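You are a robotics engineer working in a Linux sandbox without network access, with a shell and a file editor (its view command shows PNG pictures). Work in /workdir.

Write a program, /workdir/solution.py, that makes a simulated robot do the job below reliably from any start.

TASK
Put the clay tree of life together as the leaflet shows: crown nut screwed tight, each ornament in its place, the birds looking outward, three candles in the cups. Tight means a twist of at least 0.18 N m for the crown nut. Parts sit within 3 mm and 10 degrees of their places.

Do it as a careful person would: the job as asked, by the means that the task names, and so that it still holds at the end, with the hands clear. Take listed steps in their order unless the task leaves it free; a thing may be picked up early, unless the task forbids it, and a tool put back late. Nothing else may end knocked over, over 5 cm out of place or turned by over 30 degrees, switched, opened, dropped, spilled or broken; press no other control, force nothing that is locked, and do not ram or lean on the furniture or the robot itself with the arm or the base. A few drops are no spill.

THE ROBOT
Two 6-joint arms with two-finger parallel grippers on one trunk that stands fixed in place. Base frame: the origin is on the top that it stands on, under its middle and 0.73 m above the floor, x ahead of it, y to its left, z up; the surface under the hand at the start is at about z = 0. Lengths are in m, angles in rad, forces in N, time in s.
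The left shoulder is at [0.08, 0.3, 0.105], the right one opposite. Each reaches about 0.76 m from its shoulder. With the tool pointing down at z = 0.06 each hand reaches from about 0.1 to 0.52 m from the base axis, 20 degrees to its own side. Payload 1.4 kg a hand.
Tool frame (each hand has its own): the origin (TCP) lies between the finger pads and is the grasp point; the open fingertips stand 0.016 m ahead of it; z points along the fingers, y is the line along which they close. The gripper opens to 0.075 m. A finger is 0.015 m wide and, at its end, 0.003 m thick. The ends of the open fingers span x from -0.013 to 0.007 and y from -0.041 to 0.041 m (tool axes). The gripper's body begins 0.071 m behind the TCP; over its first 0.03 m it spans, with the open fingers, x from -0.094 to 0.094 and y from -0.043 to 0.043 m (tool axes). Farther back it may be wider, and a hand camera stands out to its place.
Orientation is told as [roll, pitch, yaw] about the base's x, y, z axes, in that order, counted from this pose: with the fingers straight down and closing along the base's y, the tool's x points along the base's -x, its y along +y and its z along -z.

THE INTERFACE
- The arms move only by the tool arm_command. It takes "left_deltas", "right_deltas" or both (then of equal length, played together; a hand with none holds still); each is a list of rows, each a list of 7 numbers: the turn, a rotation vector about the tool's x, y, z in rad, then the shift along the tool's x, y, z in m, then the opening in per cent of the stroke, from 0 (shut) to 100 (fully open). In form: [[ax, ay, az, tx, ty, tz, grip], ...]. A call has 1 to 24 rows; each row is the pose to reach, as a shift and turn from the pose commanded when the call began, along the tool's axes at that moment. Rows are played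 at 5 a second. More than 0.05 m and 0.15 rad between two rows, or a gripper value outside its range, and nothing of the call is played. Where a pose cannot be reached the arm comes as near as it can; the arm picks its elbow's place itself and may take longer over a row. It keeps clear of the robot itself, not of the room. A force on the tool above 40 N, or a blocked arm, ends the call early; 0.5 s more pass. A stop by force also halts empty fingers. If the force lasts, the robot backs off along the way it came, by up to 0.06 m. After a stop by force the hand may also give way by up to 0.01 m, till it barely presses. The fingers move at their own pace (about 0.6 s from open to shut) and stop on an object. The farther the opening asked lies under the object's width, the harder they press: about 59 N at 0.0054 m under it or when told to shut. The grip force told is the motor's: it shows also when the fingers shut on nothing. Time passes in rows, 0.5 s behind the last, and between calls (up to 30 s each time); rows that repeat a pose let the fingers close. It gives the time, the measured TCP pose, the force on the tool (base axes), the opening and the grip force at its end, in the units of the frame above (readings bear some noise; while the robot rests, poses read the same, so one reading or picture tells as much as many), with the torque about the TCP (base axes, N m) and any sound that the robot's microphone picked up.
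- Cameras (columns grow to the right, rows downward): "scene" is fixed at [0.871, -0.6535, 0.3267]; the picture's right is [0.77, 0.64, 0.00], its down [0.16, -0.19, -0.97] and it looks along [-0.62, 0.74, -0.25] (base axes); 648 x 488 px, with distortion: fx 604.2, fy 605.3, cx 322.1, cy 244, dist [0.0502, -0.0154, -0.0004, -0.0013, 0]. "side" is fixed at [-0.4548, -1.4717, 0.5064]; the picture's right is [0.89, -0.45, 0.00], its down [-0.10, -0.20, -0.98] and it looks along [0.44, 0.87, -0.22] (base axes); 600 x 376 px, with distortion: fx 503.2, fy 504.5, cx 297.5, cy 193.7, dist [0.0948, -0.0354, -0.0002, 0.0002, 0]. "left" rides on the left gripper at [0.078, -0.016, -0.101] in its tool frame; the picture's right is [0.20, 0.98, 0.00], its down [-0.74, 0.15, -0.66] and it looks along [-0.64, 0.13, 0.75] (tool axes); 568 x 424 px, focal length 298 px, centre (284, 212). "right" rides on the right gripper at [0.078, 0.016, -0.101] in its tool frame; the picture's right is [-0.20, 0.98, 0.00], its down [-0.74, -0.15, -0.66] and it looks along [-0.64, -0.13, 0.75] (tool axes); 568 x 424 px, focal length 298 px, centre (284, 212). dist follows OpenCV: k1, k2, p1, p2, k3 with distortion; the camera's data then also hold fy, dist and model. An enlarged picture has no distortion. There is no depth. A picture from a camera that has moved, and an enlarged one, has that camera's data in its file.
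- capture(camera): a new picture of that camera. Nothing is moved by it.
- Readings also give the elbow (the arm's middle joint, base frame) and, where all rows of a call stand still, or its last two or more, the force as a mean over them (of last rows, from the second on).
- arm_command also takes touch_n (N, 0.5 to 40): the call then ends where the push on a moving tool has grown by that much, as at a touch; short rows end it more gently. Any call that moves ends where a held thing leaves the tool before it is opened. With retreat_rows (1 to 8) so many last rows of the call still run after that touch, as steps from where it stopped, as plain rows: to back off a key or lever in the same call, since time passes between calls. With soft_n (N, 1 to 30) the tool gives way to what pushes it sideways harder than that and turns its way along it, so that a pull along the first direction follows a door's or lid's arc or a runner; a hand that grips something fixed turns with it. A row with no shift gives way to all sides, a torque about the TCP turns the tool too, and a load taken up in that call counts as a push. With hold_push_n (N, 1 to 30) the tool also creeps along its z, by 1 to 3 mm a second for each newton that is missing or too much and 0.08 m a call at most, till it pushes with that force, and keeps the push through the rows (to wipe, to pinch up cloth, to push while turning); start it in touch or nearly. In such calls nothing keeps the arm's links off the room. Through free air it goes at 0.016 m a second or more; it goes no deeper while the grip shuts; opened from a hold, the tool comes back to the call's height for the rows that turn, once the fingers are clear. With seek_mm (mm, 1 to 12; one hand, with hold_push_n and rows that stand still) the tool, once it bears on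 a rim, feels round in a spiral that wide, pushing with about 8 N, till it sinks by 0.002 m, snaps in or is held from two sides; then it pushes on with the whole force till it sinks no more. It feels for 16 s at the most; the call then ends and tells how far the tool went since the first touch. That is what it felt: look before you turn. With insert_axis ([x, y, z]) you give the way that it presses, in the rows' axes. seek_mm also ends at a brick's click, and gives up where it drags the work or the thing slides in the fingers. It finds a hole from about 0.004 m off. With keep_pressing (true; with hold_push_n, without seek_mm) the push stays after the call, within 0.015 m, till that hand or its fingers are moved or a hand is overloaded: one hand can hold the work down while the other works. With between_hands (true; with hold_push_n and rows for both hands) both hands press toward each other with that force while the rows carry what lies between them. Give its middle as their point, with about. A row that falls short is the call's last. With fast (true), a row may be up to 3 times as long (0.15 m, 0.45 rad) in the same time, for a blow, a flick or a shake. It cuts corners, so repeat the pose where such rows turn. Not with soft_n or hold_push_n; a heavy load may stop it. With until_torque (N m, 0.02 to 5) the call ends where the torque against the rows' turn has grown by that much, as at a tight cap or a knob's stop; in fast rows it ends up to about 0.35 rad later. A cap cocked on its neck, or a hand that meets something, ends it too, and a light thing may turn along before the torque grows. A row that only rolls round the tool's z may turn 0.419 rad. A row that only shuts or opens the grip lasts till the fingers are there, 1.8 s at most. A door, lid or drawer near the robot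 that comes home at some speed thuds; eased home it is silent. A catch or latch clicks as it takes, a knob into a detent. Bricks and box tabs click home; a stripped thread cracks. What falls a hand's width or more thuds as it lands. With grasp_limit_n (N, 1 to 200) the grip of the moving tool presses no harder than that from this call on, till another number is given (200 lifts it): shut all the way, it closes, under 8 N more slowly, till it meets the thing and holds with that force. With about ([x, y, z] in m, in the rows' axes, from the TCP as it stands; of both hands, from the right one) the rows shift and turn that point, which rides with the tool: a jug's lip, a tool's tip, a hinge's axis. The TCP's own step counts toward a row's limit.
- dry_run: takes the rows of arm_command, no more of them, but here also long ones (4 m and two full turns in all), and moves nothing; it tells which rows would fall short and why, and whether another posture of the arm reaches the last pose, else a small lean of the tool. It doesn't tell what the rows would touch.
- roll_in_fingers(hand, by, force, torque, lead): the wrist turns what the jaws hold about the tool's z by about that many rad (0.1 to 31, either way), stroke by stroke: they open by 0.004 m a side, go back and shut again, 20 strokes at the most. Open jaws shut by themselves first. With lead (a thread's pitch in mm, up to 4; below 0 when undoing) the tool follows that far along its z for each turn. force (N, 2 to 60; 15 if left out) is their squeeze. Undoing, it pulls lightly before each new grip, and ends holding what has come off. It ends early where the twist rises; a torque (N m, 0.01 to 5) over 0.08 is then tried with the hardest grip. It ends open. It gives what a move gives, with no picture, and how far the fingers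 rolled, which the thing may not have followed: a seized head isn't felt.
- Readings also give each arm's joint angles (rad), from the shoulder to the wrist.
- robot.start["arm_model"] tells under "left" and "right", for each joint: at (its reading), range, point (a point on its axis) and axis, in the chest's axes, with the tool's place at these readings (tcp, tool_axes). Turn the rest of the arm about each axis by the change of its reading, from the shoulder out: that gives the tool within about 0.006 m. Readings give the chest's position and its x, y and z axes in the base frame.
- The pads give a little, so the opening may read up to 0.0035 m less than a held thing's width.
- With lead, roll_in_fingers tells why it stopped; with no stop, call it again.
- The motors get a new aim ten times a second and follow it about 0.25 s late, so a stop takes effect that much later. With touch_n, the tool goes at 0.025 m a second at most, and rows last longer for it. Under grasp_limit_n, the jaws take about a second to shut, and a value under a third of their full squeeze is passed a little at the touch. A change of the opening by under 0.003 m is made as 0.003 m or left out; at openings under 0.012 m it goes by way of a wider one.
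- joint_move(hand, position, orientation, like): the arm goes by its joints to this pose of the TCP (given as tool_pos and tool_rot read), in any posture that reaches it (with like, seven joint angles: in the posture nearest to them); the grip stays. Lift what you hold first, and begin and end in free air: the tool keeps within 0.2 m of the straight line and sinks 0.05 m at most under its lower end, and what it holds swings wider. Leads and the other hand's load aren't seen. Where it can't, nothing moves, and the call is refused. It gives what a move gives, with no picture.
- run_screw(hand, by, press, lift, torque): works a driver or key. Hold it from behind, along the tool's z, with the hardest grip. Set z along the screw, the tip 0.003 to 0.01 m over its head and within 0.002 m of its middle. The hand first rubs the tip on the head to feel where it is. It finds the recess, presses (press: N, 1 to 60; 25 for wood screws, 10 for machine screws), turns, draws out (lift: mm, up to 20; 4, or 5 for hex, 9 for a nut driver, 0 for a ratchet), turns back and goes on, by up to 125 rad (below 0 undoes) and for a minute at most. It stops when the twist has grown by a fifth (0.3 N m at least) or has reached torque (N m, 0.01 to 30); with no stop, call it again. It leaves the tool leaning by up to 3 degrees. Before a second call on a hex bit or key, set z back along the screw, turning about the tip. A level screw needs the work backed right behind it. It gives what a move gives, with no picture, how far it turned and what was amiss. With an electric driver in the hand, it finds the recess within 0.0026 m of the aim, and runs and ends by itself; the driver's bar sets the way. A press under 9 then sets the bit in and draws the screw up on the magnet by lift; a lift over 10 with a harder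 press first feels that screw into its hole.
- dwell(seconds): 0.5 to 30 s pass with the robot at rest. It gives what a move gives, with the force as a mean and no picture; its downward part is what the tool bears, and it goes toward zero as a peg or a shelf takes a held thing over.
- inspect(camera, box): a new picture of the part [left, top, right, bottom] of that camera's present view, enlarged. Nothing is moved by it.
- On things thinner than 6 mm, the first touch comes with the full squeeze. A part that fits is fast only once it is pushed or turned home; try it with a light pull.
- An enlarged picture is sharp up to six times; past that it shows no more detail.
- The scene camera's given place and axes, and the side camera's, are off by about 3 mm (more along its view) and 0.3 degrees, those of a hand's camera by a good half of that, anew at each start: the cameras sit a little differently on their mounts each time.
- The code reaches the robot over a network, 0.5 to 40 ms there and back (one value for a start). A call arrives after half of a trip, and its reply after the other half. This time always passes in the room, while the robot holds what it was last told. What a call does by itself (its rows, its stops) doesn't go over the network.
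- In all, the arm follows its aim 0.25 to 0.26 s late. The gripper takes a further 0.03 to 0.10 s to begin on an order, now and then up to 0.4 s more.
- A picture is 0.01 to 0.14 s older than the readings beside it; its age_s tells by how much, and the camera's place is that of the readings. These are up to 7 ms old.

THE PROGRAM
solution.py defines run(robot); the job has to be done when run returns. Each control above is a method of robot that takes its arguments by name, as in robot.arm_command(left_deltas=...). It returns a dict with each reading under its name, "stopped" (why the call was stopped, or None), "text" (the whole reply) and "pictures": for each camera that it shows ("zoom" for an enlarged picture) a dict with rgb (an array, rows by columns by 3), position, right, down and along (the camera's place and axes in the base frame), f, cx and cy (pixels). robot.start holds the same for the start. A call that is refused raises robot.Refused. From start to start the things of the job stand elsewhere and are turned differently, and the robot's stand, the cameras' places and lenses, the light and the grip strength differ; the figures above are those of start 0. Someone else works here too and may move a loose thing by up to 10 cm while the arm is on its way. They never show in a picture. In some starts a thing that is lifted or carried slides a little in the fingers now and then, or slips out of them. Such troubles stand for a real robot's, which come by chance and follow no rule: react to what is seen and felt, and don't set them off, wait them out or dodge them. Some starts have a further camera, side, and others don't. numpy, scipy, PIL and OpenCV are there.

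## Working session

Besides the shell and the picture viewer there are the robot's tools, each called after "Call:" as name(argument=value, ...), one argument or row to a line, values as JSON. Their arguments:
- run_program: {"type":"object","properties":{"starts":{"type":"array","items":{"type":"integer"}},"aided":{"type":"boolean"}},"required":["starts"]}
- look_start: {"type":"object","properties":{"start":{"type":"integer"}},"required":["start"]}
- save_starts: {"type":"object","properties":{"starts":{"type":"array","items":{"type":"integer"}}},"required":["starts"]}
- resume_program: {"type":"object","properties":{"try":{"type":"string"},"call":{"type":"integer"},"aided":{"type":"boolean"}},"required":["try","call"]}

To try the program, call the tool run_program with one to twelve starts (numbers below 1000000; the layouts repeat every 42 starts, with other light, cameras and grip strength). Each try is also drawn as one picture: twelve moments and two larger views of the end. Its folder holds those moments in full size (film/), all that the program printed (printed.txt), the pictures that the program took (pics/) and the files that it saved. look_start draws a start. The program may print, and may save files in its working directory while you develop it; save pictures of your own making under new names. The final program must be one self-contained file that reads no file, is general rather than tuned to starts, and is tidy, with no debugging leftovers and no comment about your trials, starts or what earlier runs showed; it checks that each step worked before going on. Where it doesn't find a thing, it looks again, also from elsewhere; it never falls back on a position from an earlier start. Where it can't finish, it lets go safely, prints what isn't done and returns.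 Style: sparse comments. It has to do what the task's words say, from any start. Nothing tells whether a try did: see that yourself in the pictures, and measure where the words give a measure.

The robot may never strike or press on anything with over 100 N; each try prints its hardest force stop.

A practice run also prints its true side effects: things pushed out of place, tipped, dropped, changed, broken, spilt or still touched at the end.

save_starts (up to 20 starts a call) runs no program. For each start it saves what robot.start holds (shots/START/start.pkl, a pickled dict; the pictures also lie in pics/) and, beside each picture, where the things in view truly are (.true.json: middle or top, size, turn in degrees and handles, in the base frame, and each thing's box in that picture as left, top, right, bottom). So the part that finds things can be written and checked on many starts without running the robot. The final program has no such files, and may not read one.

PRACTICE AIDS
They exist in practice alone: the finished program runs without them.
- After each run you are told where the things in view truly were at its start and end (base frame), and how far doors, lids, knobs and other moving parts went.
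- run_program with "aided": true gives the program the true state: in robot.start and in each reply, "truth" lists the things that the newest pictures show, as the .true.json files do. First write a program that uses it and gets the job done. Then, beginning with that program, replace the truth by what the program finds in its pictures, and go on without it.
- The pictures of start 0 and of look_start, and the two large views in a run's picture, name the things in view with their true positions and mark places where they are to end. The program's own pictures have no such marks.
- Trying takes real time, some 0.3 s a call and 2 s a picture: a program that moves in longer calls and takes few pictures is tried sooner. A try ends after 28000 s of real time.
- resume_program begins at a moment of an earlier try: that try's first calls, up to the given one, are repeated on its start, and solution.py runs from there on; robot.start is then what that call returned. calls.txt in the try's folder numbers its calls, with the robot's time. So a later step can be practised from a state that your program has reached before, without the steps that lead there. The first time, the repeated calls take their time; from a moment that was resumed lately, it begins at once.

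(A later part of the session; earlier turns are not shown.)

```bash
cd /workdir && wc -l src/*.py && cat src/i_job.py
```

```text
   174 src/a_geom.py
   163 src/b_shapes.py
   397 src/c_vision.py
   241 src/d_world.py
   206 src/e_arm.py
   136 src/f_plan.py
   392 src/g_eyes.py
   457 src/h_hands.py
   367 src/i_job.py
  2533 total


# ---------------------------------------------------------------- the job

Leg = namedtuple("Leg", "cost arm thing grasp width end")


def leaflet_steps(kinds):
    """The leaflet's steps (mm). The foot's -y is its front and its -x the left."""
    def step(name, kind, host, at, depth, yaw=0.0):
        steps.append(Place(name, kinds[kind], pose(spin(2, yaw), np.array(at) * MM), host, depth * MM))
        return steps[-1]

    steps = []
    base = step("foot", "foot", None, (0, 0, 0), 0)
    sides = (("left", -1), ("right", 1))
    for kind, row, y in (("pomegranate", "front", -41), ("cactus", "back", 41)):
        for side, s in sides:
            step(f"{row} {side} {kind}", kind, base, (36 * s, y, 21.6), 15.3)
    long = step("long bough", "long bough", base, (0, 0, 50.5), 98.5)
    for kind, (side, s) in zip(("pink flower", "orange flower"), sides):
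        step(kind, kind, long, (90 * s, 0, 18.5), 15.3)
    middle = step("bead", "bead", base, (0, 0, 76.3), 72.7)
    short = step("short bough", "short bough", base, (0, 0, 112.2), 36.8)
    crown = step("crown nut", "crown nut", base, (0, 0, 144), 5)
    for low, high in ((long, middle), (middle, short), (short, crown)):
        low.above, high.below = high, low
    for kind, (side, s) in zip(("teal bird", "yellow bird"), sides):
        step(kind, kind, short, (52 * s, 0, 26.5), 15, np.pi * (s < 0))
    step("top candle", "candle", crown, (0, 0, 18), 16)
    for side, s in sides:
        step(f"{side} candle", "candle", long, (135 * s, 0, 38), 16)
    return steps


class Job(Hands):
    """Chooses the acts, and takes stock after a trouble."""

    def __init__(self, robot):
        super().__init__(robot)
        self.steps = leaflet_steps(self.kinds)
        self.named = {place.name: place for place in self.steps}
        self.kit = [place.kind for place in self.steps]
        self.surveyed = self.stand_chosen = self.tight = self.reviewed = False
        self.turns, self.setbacks = Counter(), (Trouble, robot.Refused, ValueError)

    def ghosts(self, before=None):
        """The parts that are still to come, up to a place."""
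        return [Thing(p.kind, p.pose) for p in itertools.takewhile(lambda p: p is not before, self.steps) if not p.part]

    def swept(self):
        """Where the long bough may get to when the tree turns along with the nut."""
        place = self.named["long bough"]
        return [Thing(place.kind, swivelled(place.pose, -a * DEG)) for a in (15, 30, 45) if not self.tight]

    def free_spots(self, thing, count):
        """Random lays on the table, away from everything and from the tree to come."""
        kind, rng, same = thing.kind, self.rng, thing.kind.resting(thing.pose[:3, :3])
        lays, rests, laid = map(np.array, zip(*kind.lays, (same, same, 6.5)))
        pick = rng.integers(len(lays), size=20 * count)
        at = rng.uniform([0.13, -0.5, 0], [0.48, 0.5, 0], (len(pick), 3))
        frames = pose(spin(2, rng.uniform(0, 2 * np.pi, len(pick))), at)
        spots, rests = frames @ lays[pick], frames @ rests[pick]
        ghosts = [g for g in self.ghosts() + self.swept() if thing is not self.foot]
        X = apply(spots, kind.balls[::3])
        free = (distances(self.standing(thing) + ghosts, X, 0.0) > 0.032) & (beyond(self.yard, X).max(1) < 0.01)
        free = np.flatnonzero(free)[:count]
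        crowd = 0.04 - distances(self.loose(thing), at[free, None], 0.05)
        return spots[free], rests[free], laid[pick[free]] + 15 * crowd

    def route(self, thing, place, direct, batches, without=()):
        """The first leg of the cheapest way to a place: straight there, or to a spot from where it goes on better."""
        kind, things = thing.kind, self.obstacles(thing, *without)
        ways, extra = place.ways()
        later = things + self.ghosts(place)
        holds = kind.holds + (kind.spare_holds(thing.pose) if batches and thing.pose[2, 2] < 0.9 else [])
        unease = self.unease(holds)
        taking = np.min([[self.costs(arm, holds, thing.pose @ kind.copies, away, things) for arm in self.arms]
                         for away in self.exits(thing)], 0)
        take = taking.min(2) + unease + self.whim((2, 1))
        put = np.array([(self.costs(arm, holds, ways, place.rise * EZ, later) + extra).min(1) for arm in self.arms])
        put += [[self.unwatched(arm, place.pose[:3, 3]) * bool(place.on)] for arm in self.arms]
        put[:, len(kind.holds):] = np.inf

        def at(spots, other_end):
            poses = (spots[:, None] @ kind.copies).reshape(-1, 4, 4)
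            cost = np.full((*take.shape, len(poses)), np.inf)
            for arm, row, wanted in zip(self.arms, cost, np.isfinite(other_end)):
                if wanted.any():
                    row[wanted] = self.costs(arm, list(itertools.compress(holds, wanted)), poses, 0.025 * EZ, later)
            return cost.reshape(*take.shape, len(spots), len(kind.copies)).min(3)

        totals, ends = [take + put + (0 if direct else np.inf)], [place]
        hopeless = np.isinf(take.min()) or direct and np.isinf(put.min())
        for _ in range(0 if hopeless else batches):
            spots, rests, laid = self.free_spots(thing, 40)
            there, again = at(spots, take), at(rests, put)
            onward = (again + (put + unease)[..., None]).min((0, 1))
            onward = np.minimum(onward, 9 + 2 * np.minimum(there, again).min(1).clip(0, 2).sum(0))
            totals += list(np.moveaxis(take[..., None] + there + onward + laid + 1.0, 2, 0))
            ends += [Place("free spot", kind, spot) for spot in spots]
            if np.min(totals) < 6.5:
                break
        k, a, g = np.unravel_index(np.argmin(totals), np.shape(totals))
        return Leg(totals[k][a, g], self.arms[a], thing, kind.copies[np.argmin(taking[a, g])] @ holds[g].grasp, holds[g].width, ends[k])

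    def carry(self, leg):
        self.take(leg.arm, leg.thing, leg.grasp, leg.width)
        if leg.end.on is None:
            self.set_down(leg.arm, leg.end)
            return self.seek(0.06)
        for retries in range(3):
            try:
                return self.insert(leg.arm, leg.end, retries)
            except Trouble as trouble:
                if not leg.arm.load or retries == 2 or isinstance(trouble, NoWay):
                    raise
            self.withdraw(leg.arm)
            self.find_foot()
            self.look_at_load(leg.arm)

    def shut_in(self, thing, ghost):
        """Whether a part to come would touch a loose thing or keep the hands from it."""
        def access(holds, things):
            return min(self.costs(arm, holds, thing.pose @ thing.kind.copies, 0.025 * EZ, things).min() for arm in self.arms)

        if norm(thing.centre - ghost.centre) > thing.kind.radius + ghost.kind.radius + 0.1:
            return False
        if distances([ghost], thing.balls[None], 0.0)[0] < 0.006 + 0.12 * ghost.kind.radius:
            return True
        rest = self.fixed() + [t for t in self.things if t.host or t is self.foot and t.kind is not ghost.kind]
        holds = thing.kind.holds
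        if np.isinf(access(holds, rest)):
            holds = holds + thing.kind.spare_holds(thing.pose)
        cost = access(holds, rest + [ghost])
        return cost > 2.5 and cost > access(holds, rest) + 1

    def move_aside(self, things):
        """Moves the first of the things that can be moved; tells whether there was one."""
        for thing in things:
            leg = self.route(thing, next(p for p in self.steps[::-1] if p.kind is thing.kind), False, 3)
            if np.isfinite(leg.cost):
                self.carry(leg)
                return True
        return False

    def fill(self, place):
        """Makes one move toward filling a place."""
        if not any(t.kind is place.kind for t in self.things if t.host is None):
            self.seek(0.45)
        parts, ghost = [t for t in self.things if t.kind is place.kind and t.host is None], Thing(place.kind, place.pose)
        others = self.loose(*parts)
        if not parts:
            raise Lost(f"no {place.kind.name} is to be found")
        if self.move_aside(t for t in others if self.shut_in(t, ghost)):
            return
        if any(distances([ghost], t.balls[None], 0.0)[0] < 0.002 for t in others):
            raise NoWay("a thing that cannot be moved is in the way")
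        for batches, enough in ((0, 4.5), (4, 8.0)):
            leg = min((self.route(t, place, True, batches) for t in parts), key=lambda leg: leg.cost)
            if leg.cost < enough:
                return self.carry(leg)
        near = sorted(others, key=lambda t: min(norm(t.centre - u.centre) for u in parts + [ghost]) - t.kind.radius)
        for without in [[t] for t in near[:8]] + [near[:4]]:
            if any(self.route(t, place, True, 2, without).cost < leg.cost - 2.5 for t in parts) and self.move_aside(without):
                return
        if np.isfinite(leg.cost):
            return self.carry(leg)
        for thing in parts:
            self.forget(thing)
        self.leeway = min(self.leeway + 0.01, 0.03)
        raise NoWay(f"the {place.kind.name} cannot be reached")

    def choose_stand(self):
        """Where the foot is to stand: facing the robot, handy for both arms, with little to be cleared away."""
        grid = np.mgrid[0.18:0.42:0.012, -0.42:0.421:0.012, -120:-59:15].reshape(3, -1).T
        facing = pose(spin(2, -np.pi / 2))
        stands = np.concatenate([[self.foot.kind.like(self.foot.pose, facing)], pose(spin(2, grid[:, 2] * DEG), grid * [1, 1, 0])])
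        x, y, moved = stands[:, 0, 3], stands[:, 1, 3], np.arange(len(stands)) > 0
        cost = ((x - 0.3) / 0.11) ** 4 + np.hypot(y, 0.1) / 0.08 + ((heading(stands) + np.pi / 2) / 0.7) ** 2 + moved + self.whim(len(x))
        cost += 15 * np.maximum(0.35 - cdist(stands[:, :3, 3], list(BASE.values())).min(1), 0)
        base, boughs = apply(stands, np.zeros((1, 3)) + 0.01 * EZ), apply(stands, np.outer(np.linspace(-0.14, 0.14, 9), EX) + 0.075 * EZ)
        rim = base + np.c_[disc(0, 0, 0.074, 24), np.zeros(24)]
        cost += 50 * moved * (distances(self.fixed(), rim, 0.0) < 0.012) + 50 * (distances(self.fixed(), boughs, 0.025) < 0.015)
        cost += 40 * (0.04 - distances([t for t in self.fixed() if "rack" not in t.kind.name], boughs, 0.11)).clip(0.0)
        cost += 100 * np.maximum(beyond(self.yard, np.hstack([rim, boughs])).max(1) - 0.01, 0)
        for thing in self.loose():
            upright = thing.kind.pinned and thing.pose[2, 2] > 0.9
            local = apply(inv(stands), thing.balls[::4])
            in_way = moved & (np.linalg.norm(local[..., :2], axis=-1).min(1) < 0.095)
            for yaw, name in ((0, "long bough"), (-30, "crown nut")):
                if self.kit.index(thing.kind) > self.steps.index(self.named[name]):
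                    in_way |= (np.abs(local @ spin(2, yaw * DEG))[..., :2] < [0.18, 0.045]).all(2).any(1)
            cost += (0.8 + 1.2 * upright) * in_way
        best = np.argsort(cost)[:300]
        for place in (self.named["long bough"], self.named["short bough"]):
            holds, poses = place.kind.holds, (stands[best, None] @ place.seat @ place.kind.copies).reshape(-1, 4, 4)
            put = np.min([self.costs(arm, holds, poses, place.rise * EZ, self.fixed() + [self.unseen]) for arm in self.arms], 0)
            cost[best] += 2 * (put + self.unease(holds)[:, None]).min(0).reshape(len(best), -1).min(1).clip(0, 20)
        self.steps[0].seat, self.stand_chosen = stands[best[np.argmin(cost[best])]], True

    def stand_foot(self, place):
        if not self.stand_chosen:
            self.choose_stand()
        off = gap(self.foot.kind.like(self.foot.pose, place.pose), place.pose)
        if norm(off[3:]) > 0.015 or abs(off[2]) > 0.15:
            return self.fill(place)
        self.move(self.foot, levelled(self.foot.kind.like(self.foot.pose, place.pose), self.foot.kind.centre / 4))
        if norm(self.foot.pose[:3, 3] - self.arms[0].sightings[-1][3][:3, 3]) > 0.04:
            return self.learn_both(3)
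        place.part = self.foot

    def screw(self, place):
        if not self.move_aside(t for t in self.loose() if any(self.shut_in(t, ghost) for ghost in self.swept())):
            self.tighten(place)
            self.tight = True

    def straighten(self, place):
        self.turns[place] += 1
        self.face(place)

    def check(self, place, trusted=True):
        """Looks at a placed part from up to three sides. One that is not on its seat counts as loose or lost."""
        thing, tried = place.part, []
        for arm in sorted(self.arms * 2, key=lambda arm: self.rng.random())[:3]:
            self.park(self.other(arm))
            Q, rays = self.viewpoints(arm, thing.centre, 0.18, 0.45, [thing], (10, 55))
            cost = 0.3 * np.linalg.norm((Q - arm.q) * JOINT_EFFORT, axis=1) + sum(3 * rays @ ray for ray, _ in tried)
            if len(Q) and self.visit(arm, Q[np.argmin(cost)]):
                good, fit = self.sits(self.sight([arm], place, thing, True), place)
                if good:
                    return
                tried.append((rays[np.argmin(cost)], fit))
        if tried or not trusted:
            thing.host, plain = None, [fit for _, fit in tried if fit.score > 0.55]
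            if plain:
                self.move(thing, max(plain, key=lambda fit: fit.score).pose)
            else:
                self.forget(thing)
            for p in self.steps:
                if p.part and p.part.carried_by(thing):
                    p.part = None

    def review(self, _):
        """Looks the finished tree over with both hands, and more closely at what stays in doubt."""
        doubtful, middle = self.steps[1:], self.foot.centre + 0.03 * EZ
        for arm in self.arms:
            self.park(self.other(arm))
            Q, rays = self.viewpoints(arm, middle, 0.3, 0.45, self.things, (25, 55))
            cost = 0.3 * np.linalg.norm((Q - arm.q) * JOINT_EFFORT, axis=1) + 2 * np.abs(rays @ self.foot.pose[:3, 0])
            if len(Q) and self.visit(arm, Q[np.argmin(cost)]):
                view = self.look(arm, np.vstack([p.part.points for p in self.steps]), 0.01)
                doubtful = [p for p in doubtful if not self.sits([view], p)[0]]
        for place in doubtful:
            if place.part:
                self.check(place)
        self.reviewed = self.next_task()[0] == self.review

    # ------------------------------------------------------------ after a trouble

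    def withdraw(self, arm):
        """Takes an arm home, with its load if it has one, and sets its command anew."""
        if arm.load and distances(self.standing(arm.load), arm.load.balls[None], 0.0)[0] < 0.004:
            self.bear(arm, arm.load.pose, self.rise_for(arm.load))
        self.travel(arm, arm.home)
        arm.jump(arm.home)
        self.follow_up(arm, True)

    def lay_aside(self, arm):
        spots, _, laid = self.free_spots(arm.load, 300)
        poses = (spots[:, None] @ arm.load.kind.copies).reshape(-1, 4, 4)
        cost = self.holding_costs(arm, poses, 0.025).reshape(len(spots), -1).min(1) + laid
        self.set_down(arm, Place("free spot", arm.load.kind, spots[np.argmin(cost)]))

    def seek(self, spread):
        """Looks for what is lost: first in the places where it may have dropped in, then on the table."""
        if not self.missing():
            return
        near = self.lost_at
        for place in self.steps[1:]:
            if place.way is not None and not place.part and place.on.part and place.kind in self.missing():
                place.part = Thing(place.kind, place.pose @ place.way)
                place.part.host = place.on.part
                self.things.append(place.part)
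                self.check(place, False)
        self.shades = self.ghosts() if self.steps[0].part else []
        try:
            with self.wary(0.085):
                self.search(near, spread)
        finally:
            self.shades = []
        self.fence_in()

    def recover(self, place):
        """Frees the hands, then finds again the foot, the part last worked on and whatever is lost."""
        with self.wary(0.085):
            for arm in sorted(self.arms, key=lambda arm: arm.load is not None):
                self.withdraw(arm)
        self.find_foot()
        for arm in self.arms:
            if arm.load:
                self.lay_aside(arm)
        if place.on and place.part:
            self.check(place)
        if self.surveyed:
            self.seek(0.12)
        self.stand_chosen = False

    # ------------------------------------------------------------ the course of the work

    def begin(self, _):
        for arm in self.arms:
            arm.jump(arm.home)
        self.survey()
        self.surveyed = True

    def next_task(self):
        if not self.surveyed:
            return self.begin, self.steps[0]
        for place in self.steps:
            if not place.part:
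                return (self.fill if place.on else self.stand_foot), place
            if place is self.named["crown nut"] and not self.tight:
                return self.screw, place
            free_to_turn = self.turns[place] < 8 if place.above is None else self.turns[place] < 2 and not place.above.part
            if place.on and free_to_turn and abs(place.askew) > 4.5 * DEG:
                return self.straighten, place
        return self.review, self.steps[0]

    def work(self):
        """Works through the steps, trying other ways after a trouble, till all is done or it has been tried enough."""
        acts, troubles, shaken = Counter(), Counter(), None
        while not self.reviewed and sum(troubles.values()) < 60:
            task, place = (self.recover, shaken) if shaken else self.next_task()
            acts[place] += 1
            if acts[place] > 50 or troubles[place] > 16:
                break
            self.failures = troubles[place]
            if not self.failures:
                self.leeway, self.arms[0].mishaps, self.arms[1].mishaps = 0.0, [], []
            try:
                task(place)
                shaken = None
            except self.setbacks as trouble:
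                print(f"{place.name}: {trouble}")
                troubles[place] += getattr(trouble, "weight", 1)
                shaken = place

    def finish(self):
        """Lets go of what is still held, takes the hands away and tells what is not done."""
        for arm in self.arms:
            with suppress(*self.setbacks):
                if arm.load:
                    self.lay_aside(arm)
            with suppress(*self.setbacks):
                self.park(arm)
        left = [p.name for p in self.steps if not p.part or p.on and abs(p.askew) > 10 * DEG]
        left += ["tightening the crown nut"] * (not self.tight)
        print("Not done: " + ", ".join(left) if left else "The tree of life is put together.")


def run(robot):
    job = Job(robot)
    try:
        job.work()
    finally:
        job.finish()
```

```bash
cd /workdir && sed -n 116,300p runs/046_start1162/log.txt | cut -c1-260
```

```text
FILL front left pomegranate [call 146 t 255 real 358]
  carry pomegranate [325.9 529.   22.1] tilt 0 left cost 1.76 w 28.0 in part 40 on table 40 -> front left pomegranate [281.1  57.2  21.6] [call 146 t 255 real 358]
       locate pomegranate 1 0.7 deg [-0.6  0.5 -0. ] mm [ 0.1 -0.4  0.3] d66 c148
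       locate pomegranate 2 0.61 deg [-0.1  0.2 -0. ] mm [ 1.  -1.6  0.4] d67 c153
       locate pomegranate 2 0.51 deg [-0.6  0.8 -0. ] mm [ 0.5  0.9 -0.1] d68 c157
    pinch 28.0 -> 26.9 25.7
    bear 25.0 off [-0.5 -0.  -0.1] tilt 0.0 F [-0.1, -0.6, -0.7] w 26.9
       fit_load pomegranate 1 0.58 deg [-1.6  0.5  0. ] mm [-0.3  0.7 -0.1] d69 c162
       fit_load pomegranate 1 0.35 deg [ 0.1  0.8 -0. ] mm [-0.3 -0.3 -0. ] d70 c162
    insert [call 162 t 274 real 377]
    post 2 [-194.5 -160.4   63.6] own [-41.9 116.8  57.3] [call 164 t 283 real 392]
       follow_host foot 2 0.75 deg [-0.1  0.   0.3] mm [-0.1  1.7 -0.1]  c166
       anchored foot 1 0.81 deg [0. 0. 0.] mm [-0.6  1.6 -0.5]  c166
       anchored foot 1 0.72 deg [-0.   0.   0.2] mm [0.1 0.6 0.5]  c166
       fit_load pomegranate 2 0.53 deg [ 1.8  0.8 -0.1] mm [0.  0.  0.7] d71 c166
    bear 18.8 off [-0.8 -5.9 -5.3] tilt 1.5 F [0.0, -3.1, 0.7] w 26.9
       anchored foot 1 0.67 deg [ 0.1 -0.1 -0.9] mm [-0.2  4.3 -0.2]  c169
       anchored foot 1 0.59 deg [ 0.2 -0.2 -0.9] mm [-1.   2.2  0.7]  c169
       fit_load pomegranate 2 0.48 deg [ 0.8 -0.3 -0. ] mm [-0.5 -3.7 -0.2] d73 c169
    bear 18.8 off [-2.1  2.4 -4.2] tilt 1.4 F [0.6, -0.4, 0.2] w 26.9
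       anchored foot 1 0.69 deg [ 0.1 -0.  -1.5] mm [-0.7  5.1 -0.2]  c172
       anchored foot 1 0.62 deg [ 0.2 -0.2 -1.5] mm [-1.3  3.3  0.7]  c172
       fit_load pomegranate 2 0.48 deg [ 0.6  0.2 -0. ] mm [ 0.2 -1.1 -0.8] d75 c172
    bear 17.3 off [0.3 0.4 0.3] tilt 0.2 F [0.8, -0.5, -0.5] w 26.9
    descend [call 176 t 291 real 407]
    bear 10.3 off [-1.5  0.   0.1] tilt 0.3 F [0.0, 0.5, 0.2] w 26.9
       anchored foot 1 0.65 deg [ 0.3  0.2 -1.6] mm [-1.5  4.3 -0.2]  c179
       anchored foot 1 0.61 deg [ 0.2 -0.2 -1.5] mm [-0.9  3.4  0.7]  c179
       fit_load pomegranate 2 0.44 deg [ 0.7  0.3 -0. ] mm [ 1.   0.8 -0.3] d77 c179
    bear -1.0 off [-1.2 -0.6  3.3] tilt 0.6 F [-2.4, 4.5, 11.0] w 26.9
       follow_host foot 2 0.75 deg [ 0.  -0.  -1.5] mm [-0.4  4.5  0.2]  c184
       anchored foot 1 0.8 deg [ 0.1 -0.  -0.1] mm [-0.4  0.2  0.1]  c184
       anchored foot 1 0.7 deg [ 0.  -0.  -0.1] mm [-0.  -0.9  0.8]  c184
       sits pomegranate 2 0.74 deg [ 0.4 -0.3 -0. ] mm [ 0.1 -0.1  0.2] d79 c184
FILL front right pomegranate [call 184 t 297 real 416]
  carry pomegranate [153.4 323.2  22.1] tilt 0 left cost 3.85 w 28.0 in part 30 on table 30 -> front right pomegranate [261.6  -6.6  21.6] [call 184 t 297 real 416]
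       locate pomegranate 1 0.94 deg [-0.  -0.4 -0. ] mm [ 0.1 -4.2 -0. ] d81 c188
       locate pomegranate 2 0.92 deg [-0.4 -0.1 -0. ] mm [ 0.4 -0.3 -0.3] d82 c192
       locate pomegranate 2 0.89 deg [-0.1  0.1 -0. ] mm [-0.1  0.1 -0.2] d83 c195
    pinch 28.0 -> 26.9 22.6
    bear 25.0 off [ 2.6 -1.  -0.9] tilt 0.5 F [-0.3, 0.4, -2.2] w 26.9
       fit_load pomegranate 1 0.87 deg [-0.1  0.3 -0. ] mm [-0.3  0.6  0.3] d84 c199
       fit_load pomegranate 1 0.87 deg [-0.1  0.3 -0. ] mm [-0.3  0.6  0.1] d85 c199
    insert [call 199 t 319 real 435]
    post 2 [  55.4 -228.6   50.7] own [ 17.5   1.4 156.5] [call 202 t 336 real 461]
       follow_host foot 2 0.67 deg [ 0.1 -0.1 -0.2] mm [-0.2  0.3 -0. ]  c204
       anchored foot 1 0.67 deg [ 0.2 -0.1 -0.2] mm [ 0.8 -0.2 -0.4]  c204
       anchored foot 1 0.65 deg [ 0.3 -0.2  0.1] mm [-1.5  0.5 -0.1]  c204
       fit_load pomegranate 2 0.81 deg [-0.6  0.7  0.1] mm [0.  0.1 2.5] d86 c204
    bear 18.8 off [  4.3  -3.3 -17.5] tilt 1.8 F [2.3, -3.5, 0.7] w 26.9
       anchored foot 1 0.91 deg [ 0.1  0.1 -0.1] mm [-1.5  1.1  0.3]  c207
       anchored foot 1 0.52 deg [-0.   0.  -0.8] mm [-2.7  2.  -0.5]  c207
       fit_load pomegranate 2 0.7 deg [ 0.7 -0.7 -0. ] mm [ 2.9 -1.  -0.7] d88 c207
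    bear 18.8 off [ -2.4   2.2 -13.2] tilt 2.5 F [1.1, -3.7, -1.0] w 26.9
       anchored foot 1 0.9 deg [ 0.1  0.1 -0. ] mm [-7.4  5.   0.4]  c210
       anchored foot 1 0.43 deg [ 0.1 -0.2 -0.4] mm [-8.3  3.8  0.3]  c210
       fit_load pomegranate 2 0.7 deg [-0.2  0.1  0. ] mm [ 6.4 -4.2 -0.6] d90 c210
    !! SLID 7.7
    bear 18.8 off [-1.4  0.4 -4.4] tilt 1.0 F [1.3, -1.4, -0.8] w 26.9
       anchored foot 1 0.73 deg [ 0.1  0.1 -0. ] mm [-9.7  6.9  0.7]  c213
       anchored foot 1 0.09 deg [ 0.1 -0.1  0.2] mm [-2.8 -1.2  1.8] d92 c213
       fit_load pomegranate 1 0.85 deg [ 0.1 -0.1 -0. ] mm [ 2.4 -2.5 -3. ] d93 c213
       fit_load pomegranate 1 0.1 deg [-0.   0.9  0. ] mm [ 1.7 -0.3 -0.2] d94 c213
    load off 4.6
    bear 18.8 off [-2.   5.  -2.8] tilt 1.5 F [0.0, -2.1, 0.0] w 26.9
       anchored foot 1 0.78 deg [-0.   0.   0.1] mm [-9.7  6.   0.9]  c216
       anchored foot 1 0.1 deg [ 0.1 -0.1 -0. ] mm [-3.  -1.1  1.8] d95 c216
       fit_load pomegranate 1 0.86 deg [ 0.1 -0.  -0. ] mm [ 0.2  0.8 -0.5] d96 c216
       fit_load pomegranate 1 0.0 deg [-0.8  7.8  0.2] mm [ -38.   -61.6 -129.9] d97 c216
    bear 17.3 off [ 0.5 -0.2 -0.7] tilt 0.3 F [-0.3, 0.2, 0.7] w 26.9
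    descend [call 220 t 346 real 488]
    bear 10.3 off [-0.5  0.6  2. ] tilt 0.3 F [-0.3, 0.0, 2.1] w 26.9
       anchored foot 1 0.69 deg [ 0.   0.1 -0. ] mm [-10.    6.    0.3]  c223
       anchored foot 1 0.1 deg [ 0.  -0.1 -0. ] mm [-2.9 -1.5  1.9] d98 c223
       fit_load pomegranate 1 0.86 deg [-0.  -0.1 -0. ] mm [ 0.5 -0.2  0.3] d99 c223
       fit_load pomegranate 1 0.86 deg [-0.  -0.1 -0. ] mm [ 0.5 -0.3  0. ] d100 c223
    bear -1.0 off [ 1.6 -1.2  3.4] tilt 1.1 F [0.3, -0.4, -0.3] w 26.9
       follow_host foot 2 0.65 deg [-0.1 -0.2 -8.3] mm [-10.5   6.5   0.9]  c228
       anchored foot 1 0.65 deg [-0.2 -0.1 -0.1] mm [ 0.4 -0.8  0.8]  c228
       anchored foot 1 0.67 deg [ 0.1 -0.2  0.5] mm [-1.   1.3  0.1]  c228
       sits pomegranate 2 0.0 deg [ 0.  -0.1 -0. ] mm [-0.2 -0.   0. ] d101 c228
  !! TROUBLE Trouble the front right pomegranate is not seen on its seat ['fill', 'carry', 'insert', 'verify'] [call 228 t 351 real 498]
RECOVER front right pomegranate [call 228 t 351 real 498]
    find_foot [call 234 t 367 real 513]
      disc 0.84 [304.  24.   0.]
       spot_foot foot 1 0.7 deg [-0.1 -0.1 -0.1] mm [-0.2  0.3  0.6] d103 c237
    check [call 237 t 372 real 518]
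       follow_host foot 1 0.73 deg [-0.  -0.   0.4] mm [-1.6  0.6  0.3]  c240
       anchored foot 1 0.71 deg [-0.1 -0.   0.4] mm [-1.4  0.6  0.2]  c240
       sits pomegranate 1 0.0 deg [ 0. -0. -0.] mm [0. 0. 0.] d104 c240
       follow_host foot 1 0.76 deg [0.  0.  0.2] mm [-0.6 -0.7  0.5]  c243
       anchored foot 1 0.77 deg [0.1 0.  0.1] mm [-0.7 -0.7  0.3]  c243
       sits pomegranate 1 0.16 deg [ 0.2 -1.7 -0. ] mm [-0.4  0.1 -4.2] d105 c243
       follow_host foot 1 0.76 deg [ 0.  -0.   0.5] mm [0.8 0.4 0.6]  c245
       anchored foot 1 0.77 deg [ 0.1 -0.   0.4] mm [0.7 0.5 0.7]  c245
       sits pomegranate 1 0.0 deg [ 0.  0. -0.] mm [0. 0. 0.] d106 c245
    check [call 245 t 391 real 534]
       follow_host foot 1 0.78 deg [-0.   0.   0.4] mm [0.5 0.5 0.4]  c247
       anchored foot 1 0.79 deg [0.  0.1 0.4] mm [0.4 0.5 0.4]  c247
       sits pomegranate 1 0.0 deg [0. 0. 0.] mm [0. 0. 0.] d107 c247
       follow_host foot 1 0.68 deg [-0.  -0.   0.4] mm [-1.3  1.4  0.1]  c250
       anchored foot 1 0.68 deg [-0.  -0.   0.1] mm [-0.5 -0.   0.1]  c250
       sits pomegranate 1 0.03 deg [ 0. -0.  0.] mm [ 0.3 -0.1 -4.4] d108 c250
       follow_host foot 1 0.63 deg [-0.  -0.1 -0.3] mm [ 1.5 -1.   0.3]  c252
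       anchored foot 1 0.63 deg [-0.1 -0.1 -0.2] mm [ 1.1 -1.   0.2]  c252
       sits pomegranate 1 0.0 deg [ 0.  0. -0.] mm [ 0. -0. -0.] d109 c252
    search [call 252 t 404 real 547]
      110 rec1 pomegranate 0.40 [309.9 -20.1  13.1] tilt 69 low -0.1
      111 rec1 pomegranate 0.42 [311.2 -20.5  14.8] tilt 95 low 0.0
      112 rec1 pomegranate 0.84 [309.5 -28.8  21.6] tilt 149 low -0.2
      113 rec1 pomegranate 0.81 [313.6 -30.7  14.9] tilt 99 low -0.4
      114 rec1 pomegranate 0.72 [315.4 -27.7  17.2] tilt 123 low -0.2
      115 rec1 pomegranate 0.37 [286.6 -29.5  17.2] tilt 122 low -0.1
      116 rec1 pomegranate 0.36 [287.  -29.6  17.2] tilt 121 low 0.0
      117 rec1 pomegranate 0.84 [308.9 -30.6  21.6] tilt 144 low 0.5
      118 rec1 pomegranate 0.41 [311.9 -15.6  13.2] tilt 67 low 0.1
      119 rec1 pomegranate 0.39 [307.  -18.9  13.2] tilt 68 low 0.0
      120 rec1 pomegranate 0.77 [315.7 -22.7  14.8] tilt 96 low -0.1
      121 rec1 pomegranate 0.73 [315.6 -24.9  14.8] tilt 97 low -0.3
      122 rec1 pomegranate 0.86 [320.6 -33.   21.6] tilt 143 low 0.6
      123 rec1 pomegranate 0.80 [313.8 -29.7  17.3] tilt 114 low 0.6
      124 rec1 pomegranate 0.85 [313.9 -31.6  21.8] tilt 145 low 0.5
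      125 rec1 pomegranate 0.82 [312.1 -34.4  17.2] tilt 108 low 0.9
      126 rec1 pomegranate 0.68 [319.  -23.3  14.8] tilt 99 low -0.5
      127 rec1 pomegranate 0.88 [306.4 -28.9  21.9] tilt 143 low 0.8
   searched: missing ['pomegranate'] unsure [] [call 373 t 616 real 740]
FILL front right pomegranate [call 373 t 616 real 740]
    check [call 373 t 616 real 740]
       follow_host foot 1 0.68 deg [-0. -0. -0.] mm [-0.6 -0.4  0.3]  c376
       anchored foot 1 0.68 deg [-0.2 -0.   0. ] mm [-0.8 -0.5  0. ]  c376
       sits pomegranate 1 0.0 deg [0. 0. 0.] mm [0. 0. 0.] d128 c376
       follow_host foot 1 0.76 deg [ 0.  -0.1 -0.3] mm [ 1.  -3.1  0.5]  c379
       anchored foot 1 0.77 deg [ 0.1 -0.1 -0. ] mm [-0.3  0.1  0.6]  c379
       sits pomegranate 1 0.0 deg [0. 0. 0.] mm [0. 0. 0.] d129 c379
       follow_host foot 1 0.59 deg [-0.1 -0.1  0.5] mm [-0.7  2.8  0.5]  c382
       anchored foot 1 0.59 deg [-0.3 -0.1  0. ] mm [-0.3  0.1  0. ]  c382
       sits pomegranate 1 0.06 deg [0.  0.2 0. ] mm [ 0.2  0.  -0.6] d130 c382
    search [call 382 t 644 real 759]
      131 rec1 pomegranate 0.64 [304.6 -35.7  14.9] tilt 100 low -0.6
      132 rec1 pomegranate 0.87 [305.2 -29.4  21.9] tilt 144 low 0.8
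      133 rec1 pomegranate 0.49 [313.5 -19.2  13.2] tilt 68 low 0.1
      134 rec1 pomegranate 0.51 [305.3 -19.   21.6] tilt 147 low 0.1
      135 rec1 pomegranate 0.48 [313.5 -19.9  13.2] tilt 68 low 0.1
      136 rec1 pomegranate 0.52 [305.2 -19.   21.6] tilt 144 low 0.4
      137 rec1 pomegranate 0.74 [313.3 -26.5  21.5] tilt 143 low 0.5
      138 rec1 pomegranate 0.67 [314.5 -24.5  13.3] tilt 74 low -0.3
      139 rec1 pomegranate 0.57 [299.5 -28.5  13.2] tilt 69 low -0.1
      140 rec1 pomegranate 0.45 [314.9 -37.   21.4] tilt 146 low 0.0
   searched: missing ['pomegranate'] unsure [] [call 485 t 828 real 934]
  !! TROUBLE Lost no pomegranate is to be found ['_run_code', '<module>', 'run', 'work', 'fill'] [call 485 t 828 real 934]
RECOVER front right pomegranate [call 485 t 828 real 934]
    find_foot [call 490 t 841 real 942]
      disc 0.86 [296.  24.   0.]
      disc 0.82 [304.  16.   0.]
       spot_foot foot 1 0.72 deg [-0.1 -0.  -0.1] mm [-0.1  0.2  0.4] d141 c495
    check [call 495 t 847 real 948]
       follow_host foot 1 0.64 deg [ 0.  -0.  -0.6] mm [-0.1 -1.9 -0.4]  c497
       anchored foot 1 0.64 deg [ 0.  -0.1 -0. ] mm [ 0.2 -0.3 -0.2]  c497
       sits pomegranate 1 0.0 deg [0. 0. 0.] mm [0. 0. 0.] d142 c497
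       follow_host foot 1 0.79 deg [0.  0.1 0.4] mm [1.8 1.5 0.4]  c499
       anchored foot 1 0.79 deg [ 0.1  0.1 -0.1] mm [-0.  -0.   0.3]  c499
       sits pomegranate 1 0.03 deg [-0.  0. -0.] mm [ 0.2 -0.1  0.6] d143 c499
       follow_host foot 1 0.62 deg [-0.1 -0.1 -0.1] mm [-1.7  0.6  0.8]  c502
       anchored foot 1 0.62 deg [-0.3 -0.1  0. ] mm [-2.3  0.5  0.6]  c502
       sits pomegranate 1 0.0 deg [ 0. -0.  0.] mm [-0.1 -0.  -0. ] d144 c502
    search [call 502 t 866 real 962]
      145 rec1 pomegranate 0.83 [306.5 -30.3  21.8] tilt 144 low 0.7
      146 rec1 pomegranate 0.76 [304.7 -22.9  21.4] tilt 151 low -0.6
      147 rec1 pomegranate 0.83 [314.9 -28.5  21.6] tilt 147 low 0.1
      148 rec1 pomegranate 0.81 [315.  -28.5  21.6] tilt 147 low 0.1
      149 rec1 pomegranate 0.63 [297.8 -40.   21.7] tilt 159 low -0.9
      150 rec1 pomegranate 0.69 [301.5 -47.8  15. ] tilt 93 low 0.6
      151 rec1 pomegranate 0.79 [316.2 -33.3  14.9] tilt 93 low 0.4
      152 rec1 pomegranate 0.84 [317.2 -31.1  21.8] tilt 142 low 1.0
      153 rec1 pomegranate 0.83 [318.4 -32.7  17.5] tilt 122 low 0.2
      154 rec1 pomegranate 0.85 [315.4 -30.5  21.7] tilt 144 low 0.5
      155 rec1 pomegranate 0.81 [314.5 -28.9  15.1] tilt 99 low -0.3
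      156 rec1 pomegranate 0.82 [319.6 -35.3  17.3] tilt 122 low 0.0
   searched: missing ['pomegranate'] unsure [] [call 616 t 1052 real 1137]
FILL front right pomegranate [call 616 t 1052 real 1137]
    check [call 616 t 1052 real 1137]
       follow_host foot 1 0.72 deg [-0.  -0.1  0.1] mm [-2.7 -0.2  0. ]  c619
       anchored foot 1 0.72 deg [ 0.  -0.2 -0. ] mm [ 0.3 -0.1  0.3]  c619
       sits pomegranate 1 0.0 deg [0. 0. 0.] mm [0. 0. 0.] d157 c619
       follow_host foot 1 0.77 deg [ 0.  -0.1 -0.4] mm [ 2.  -1.3  0.5]  c622
```

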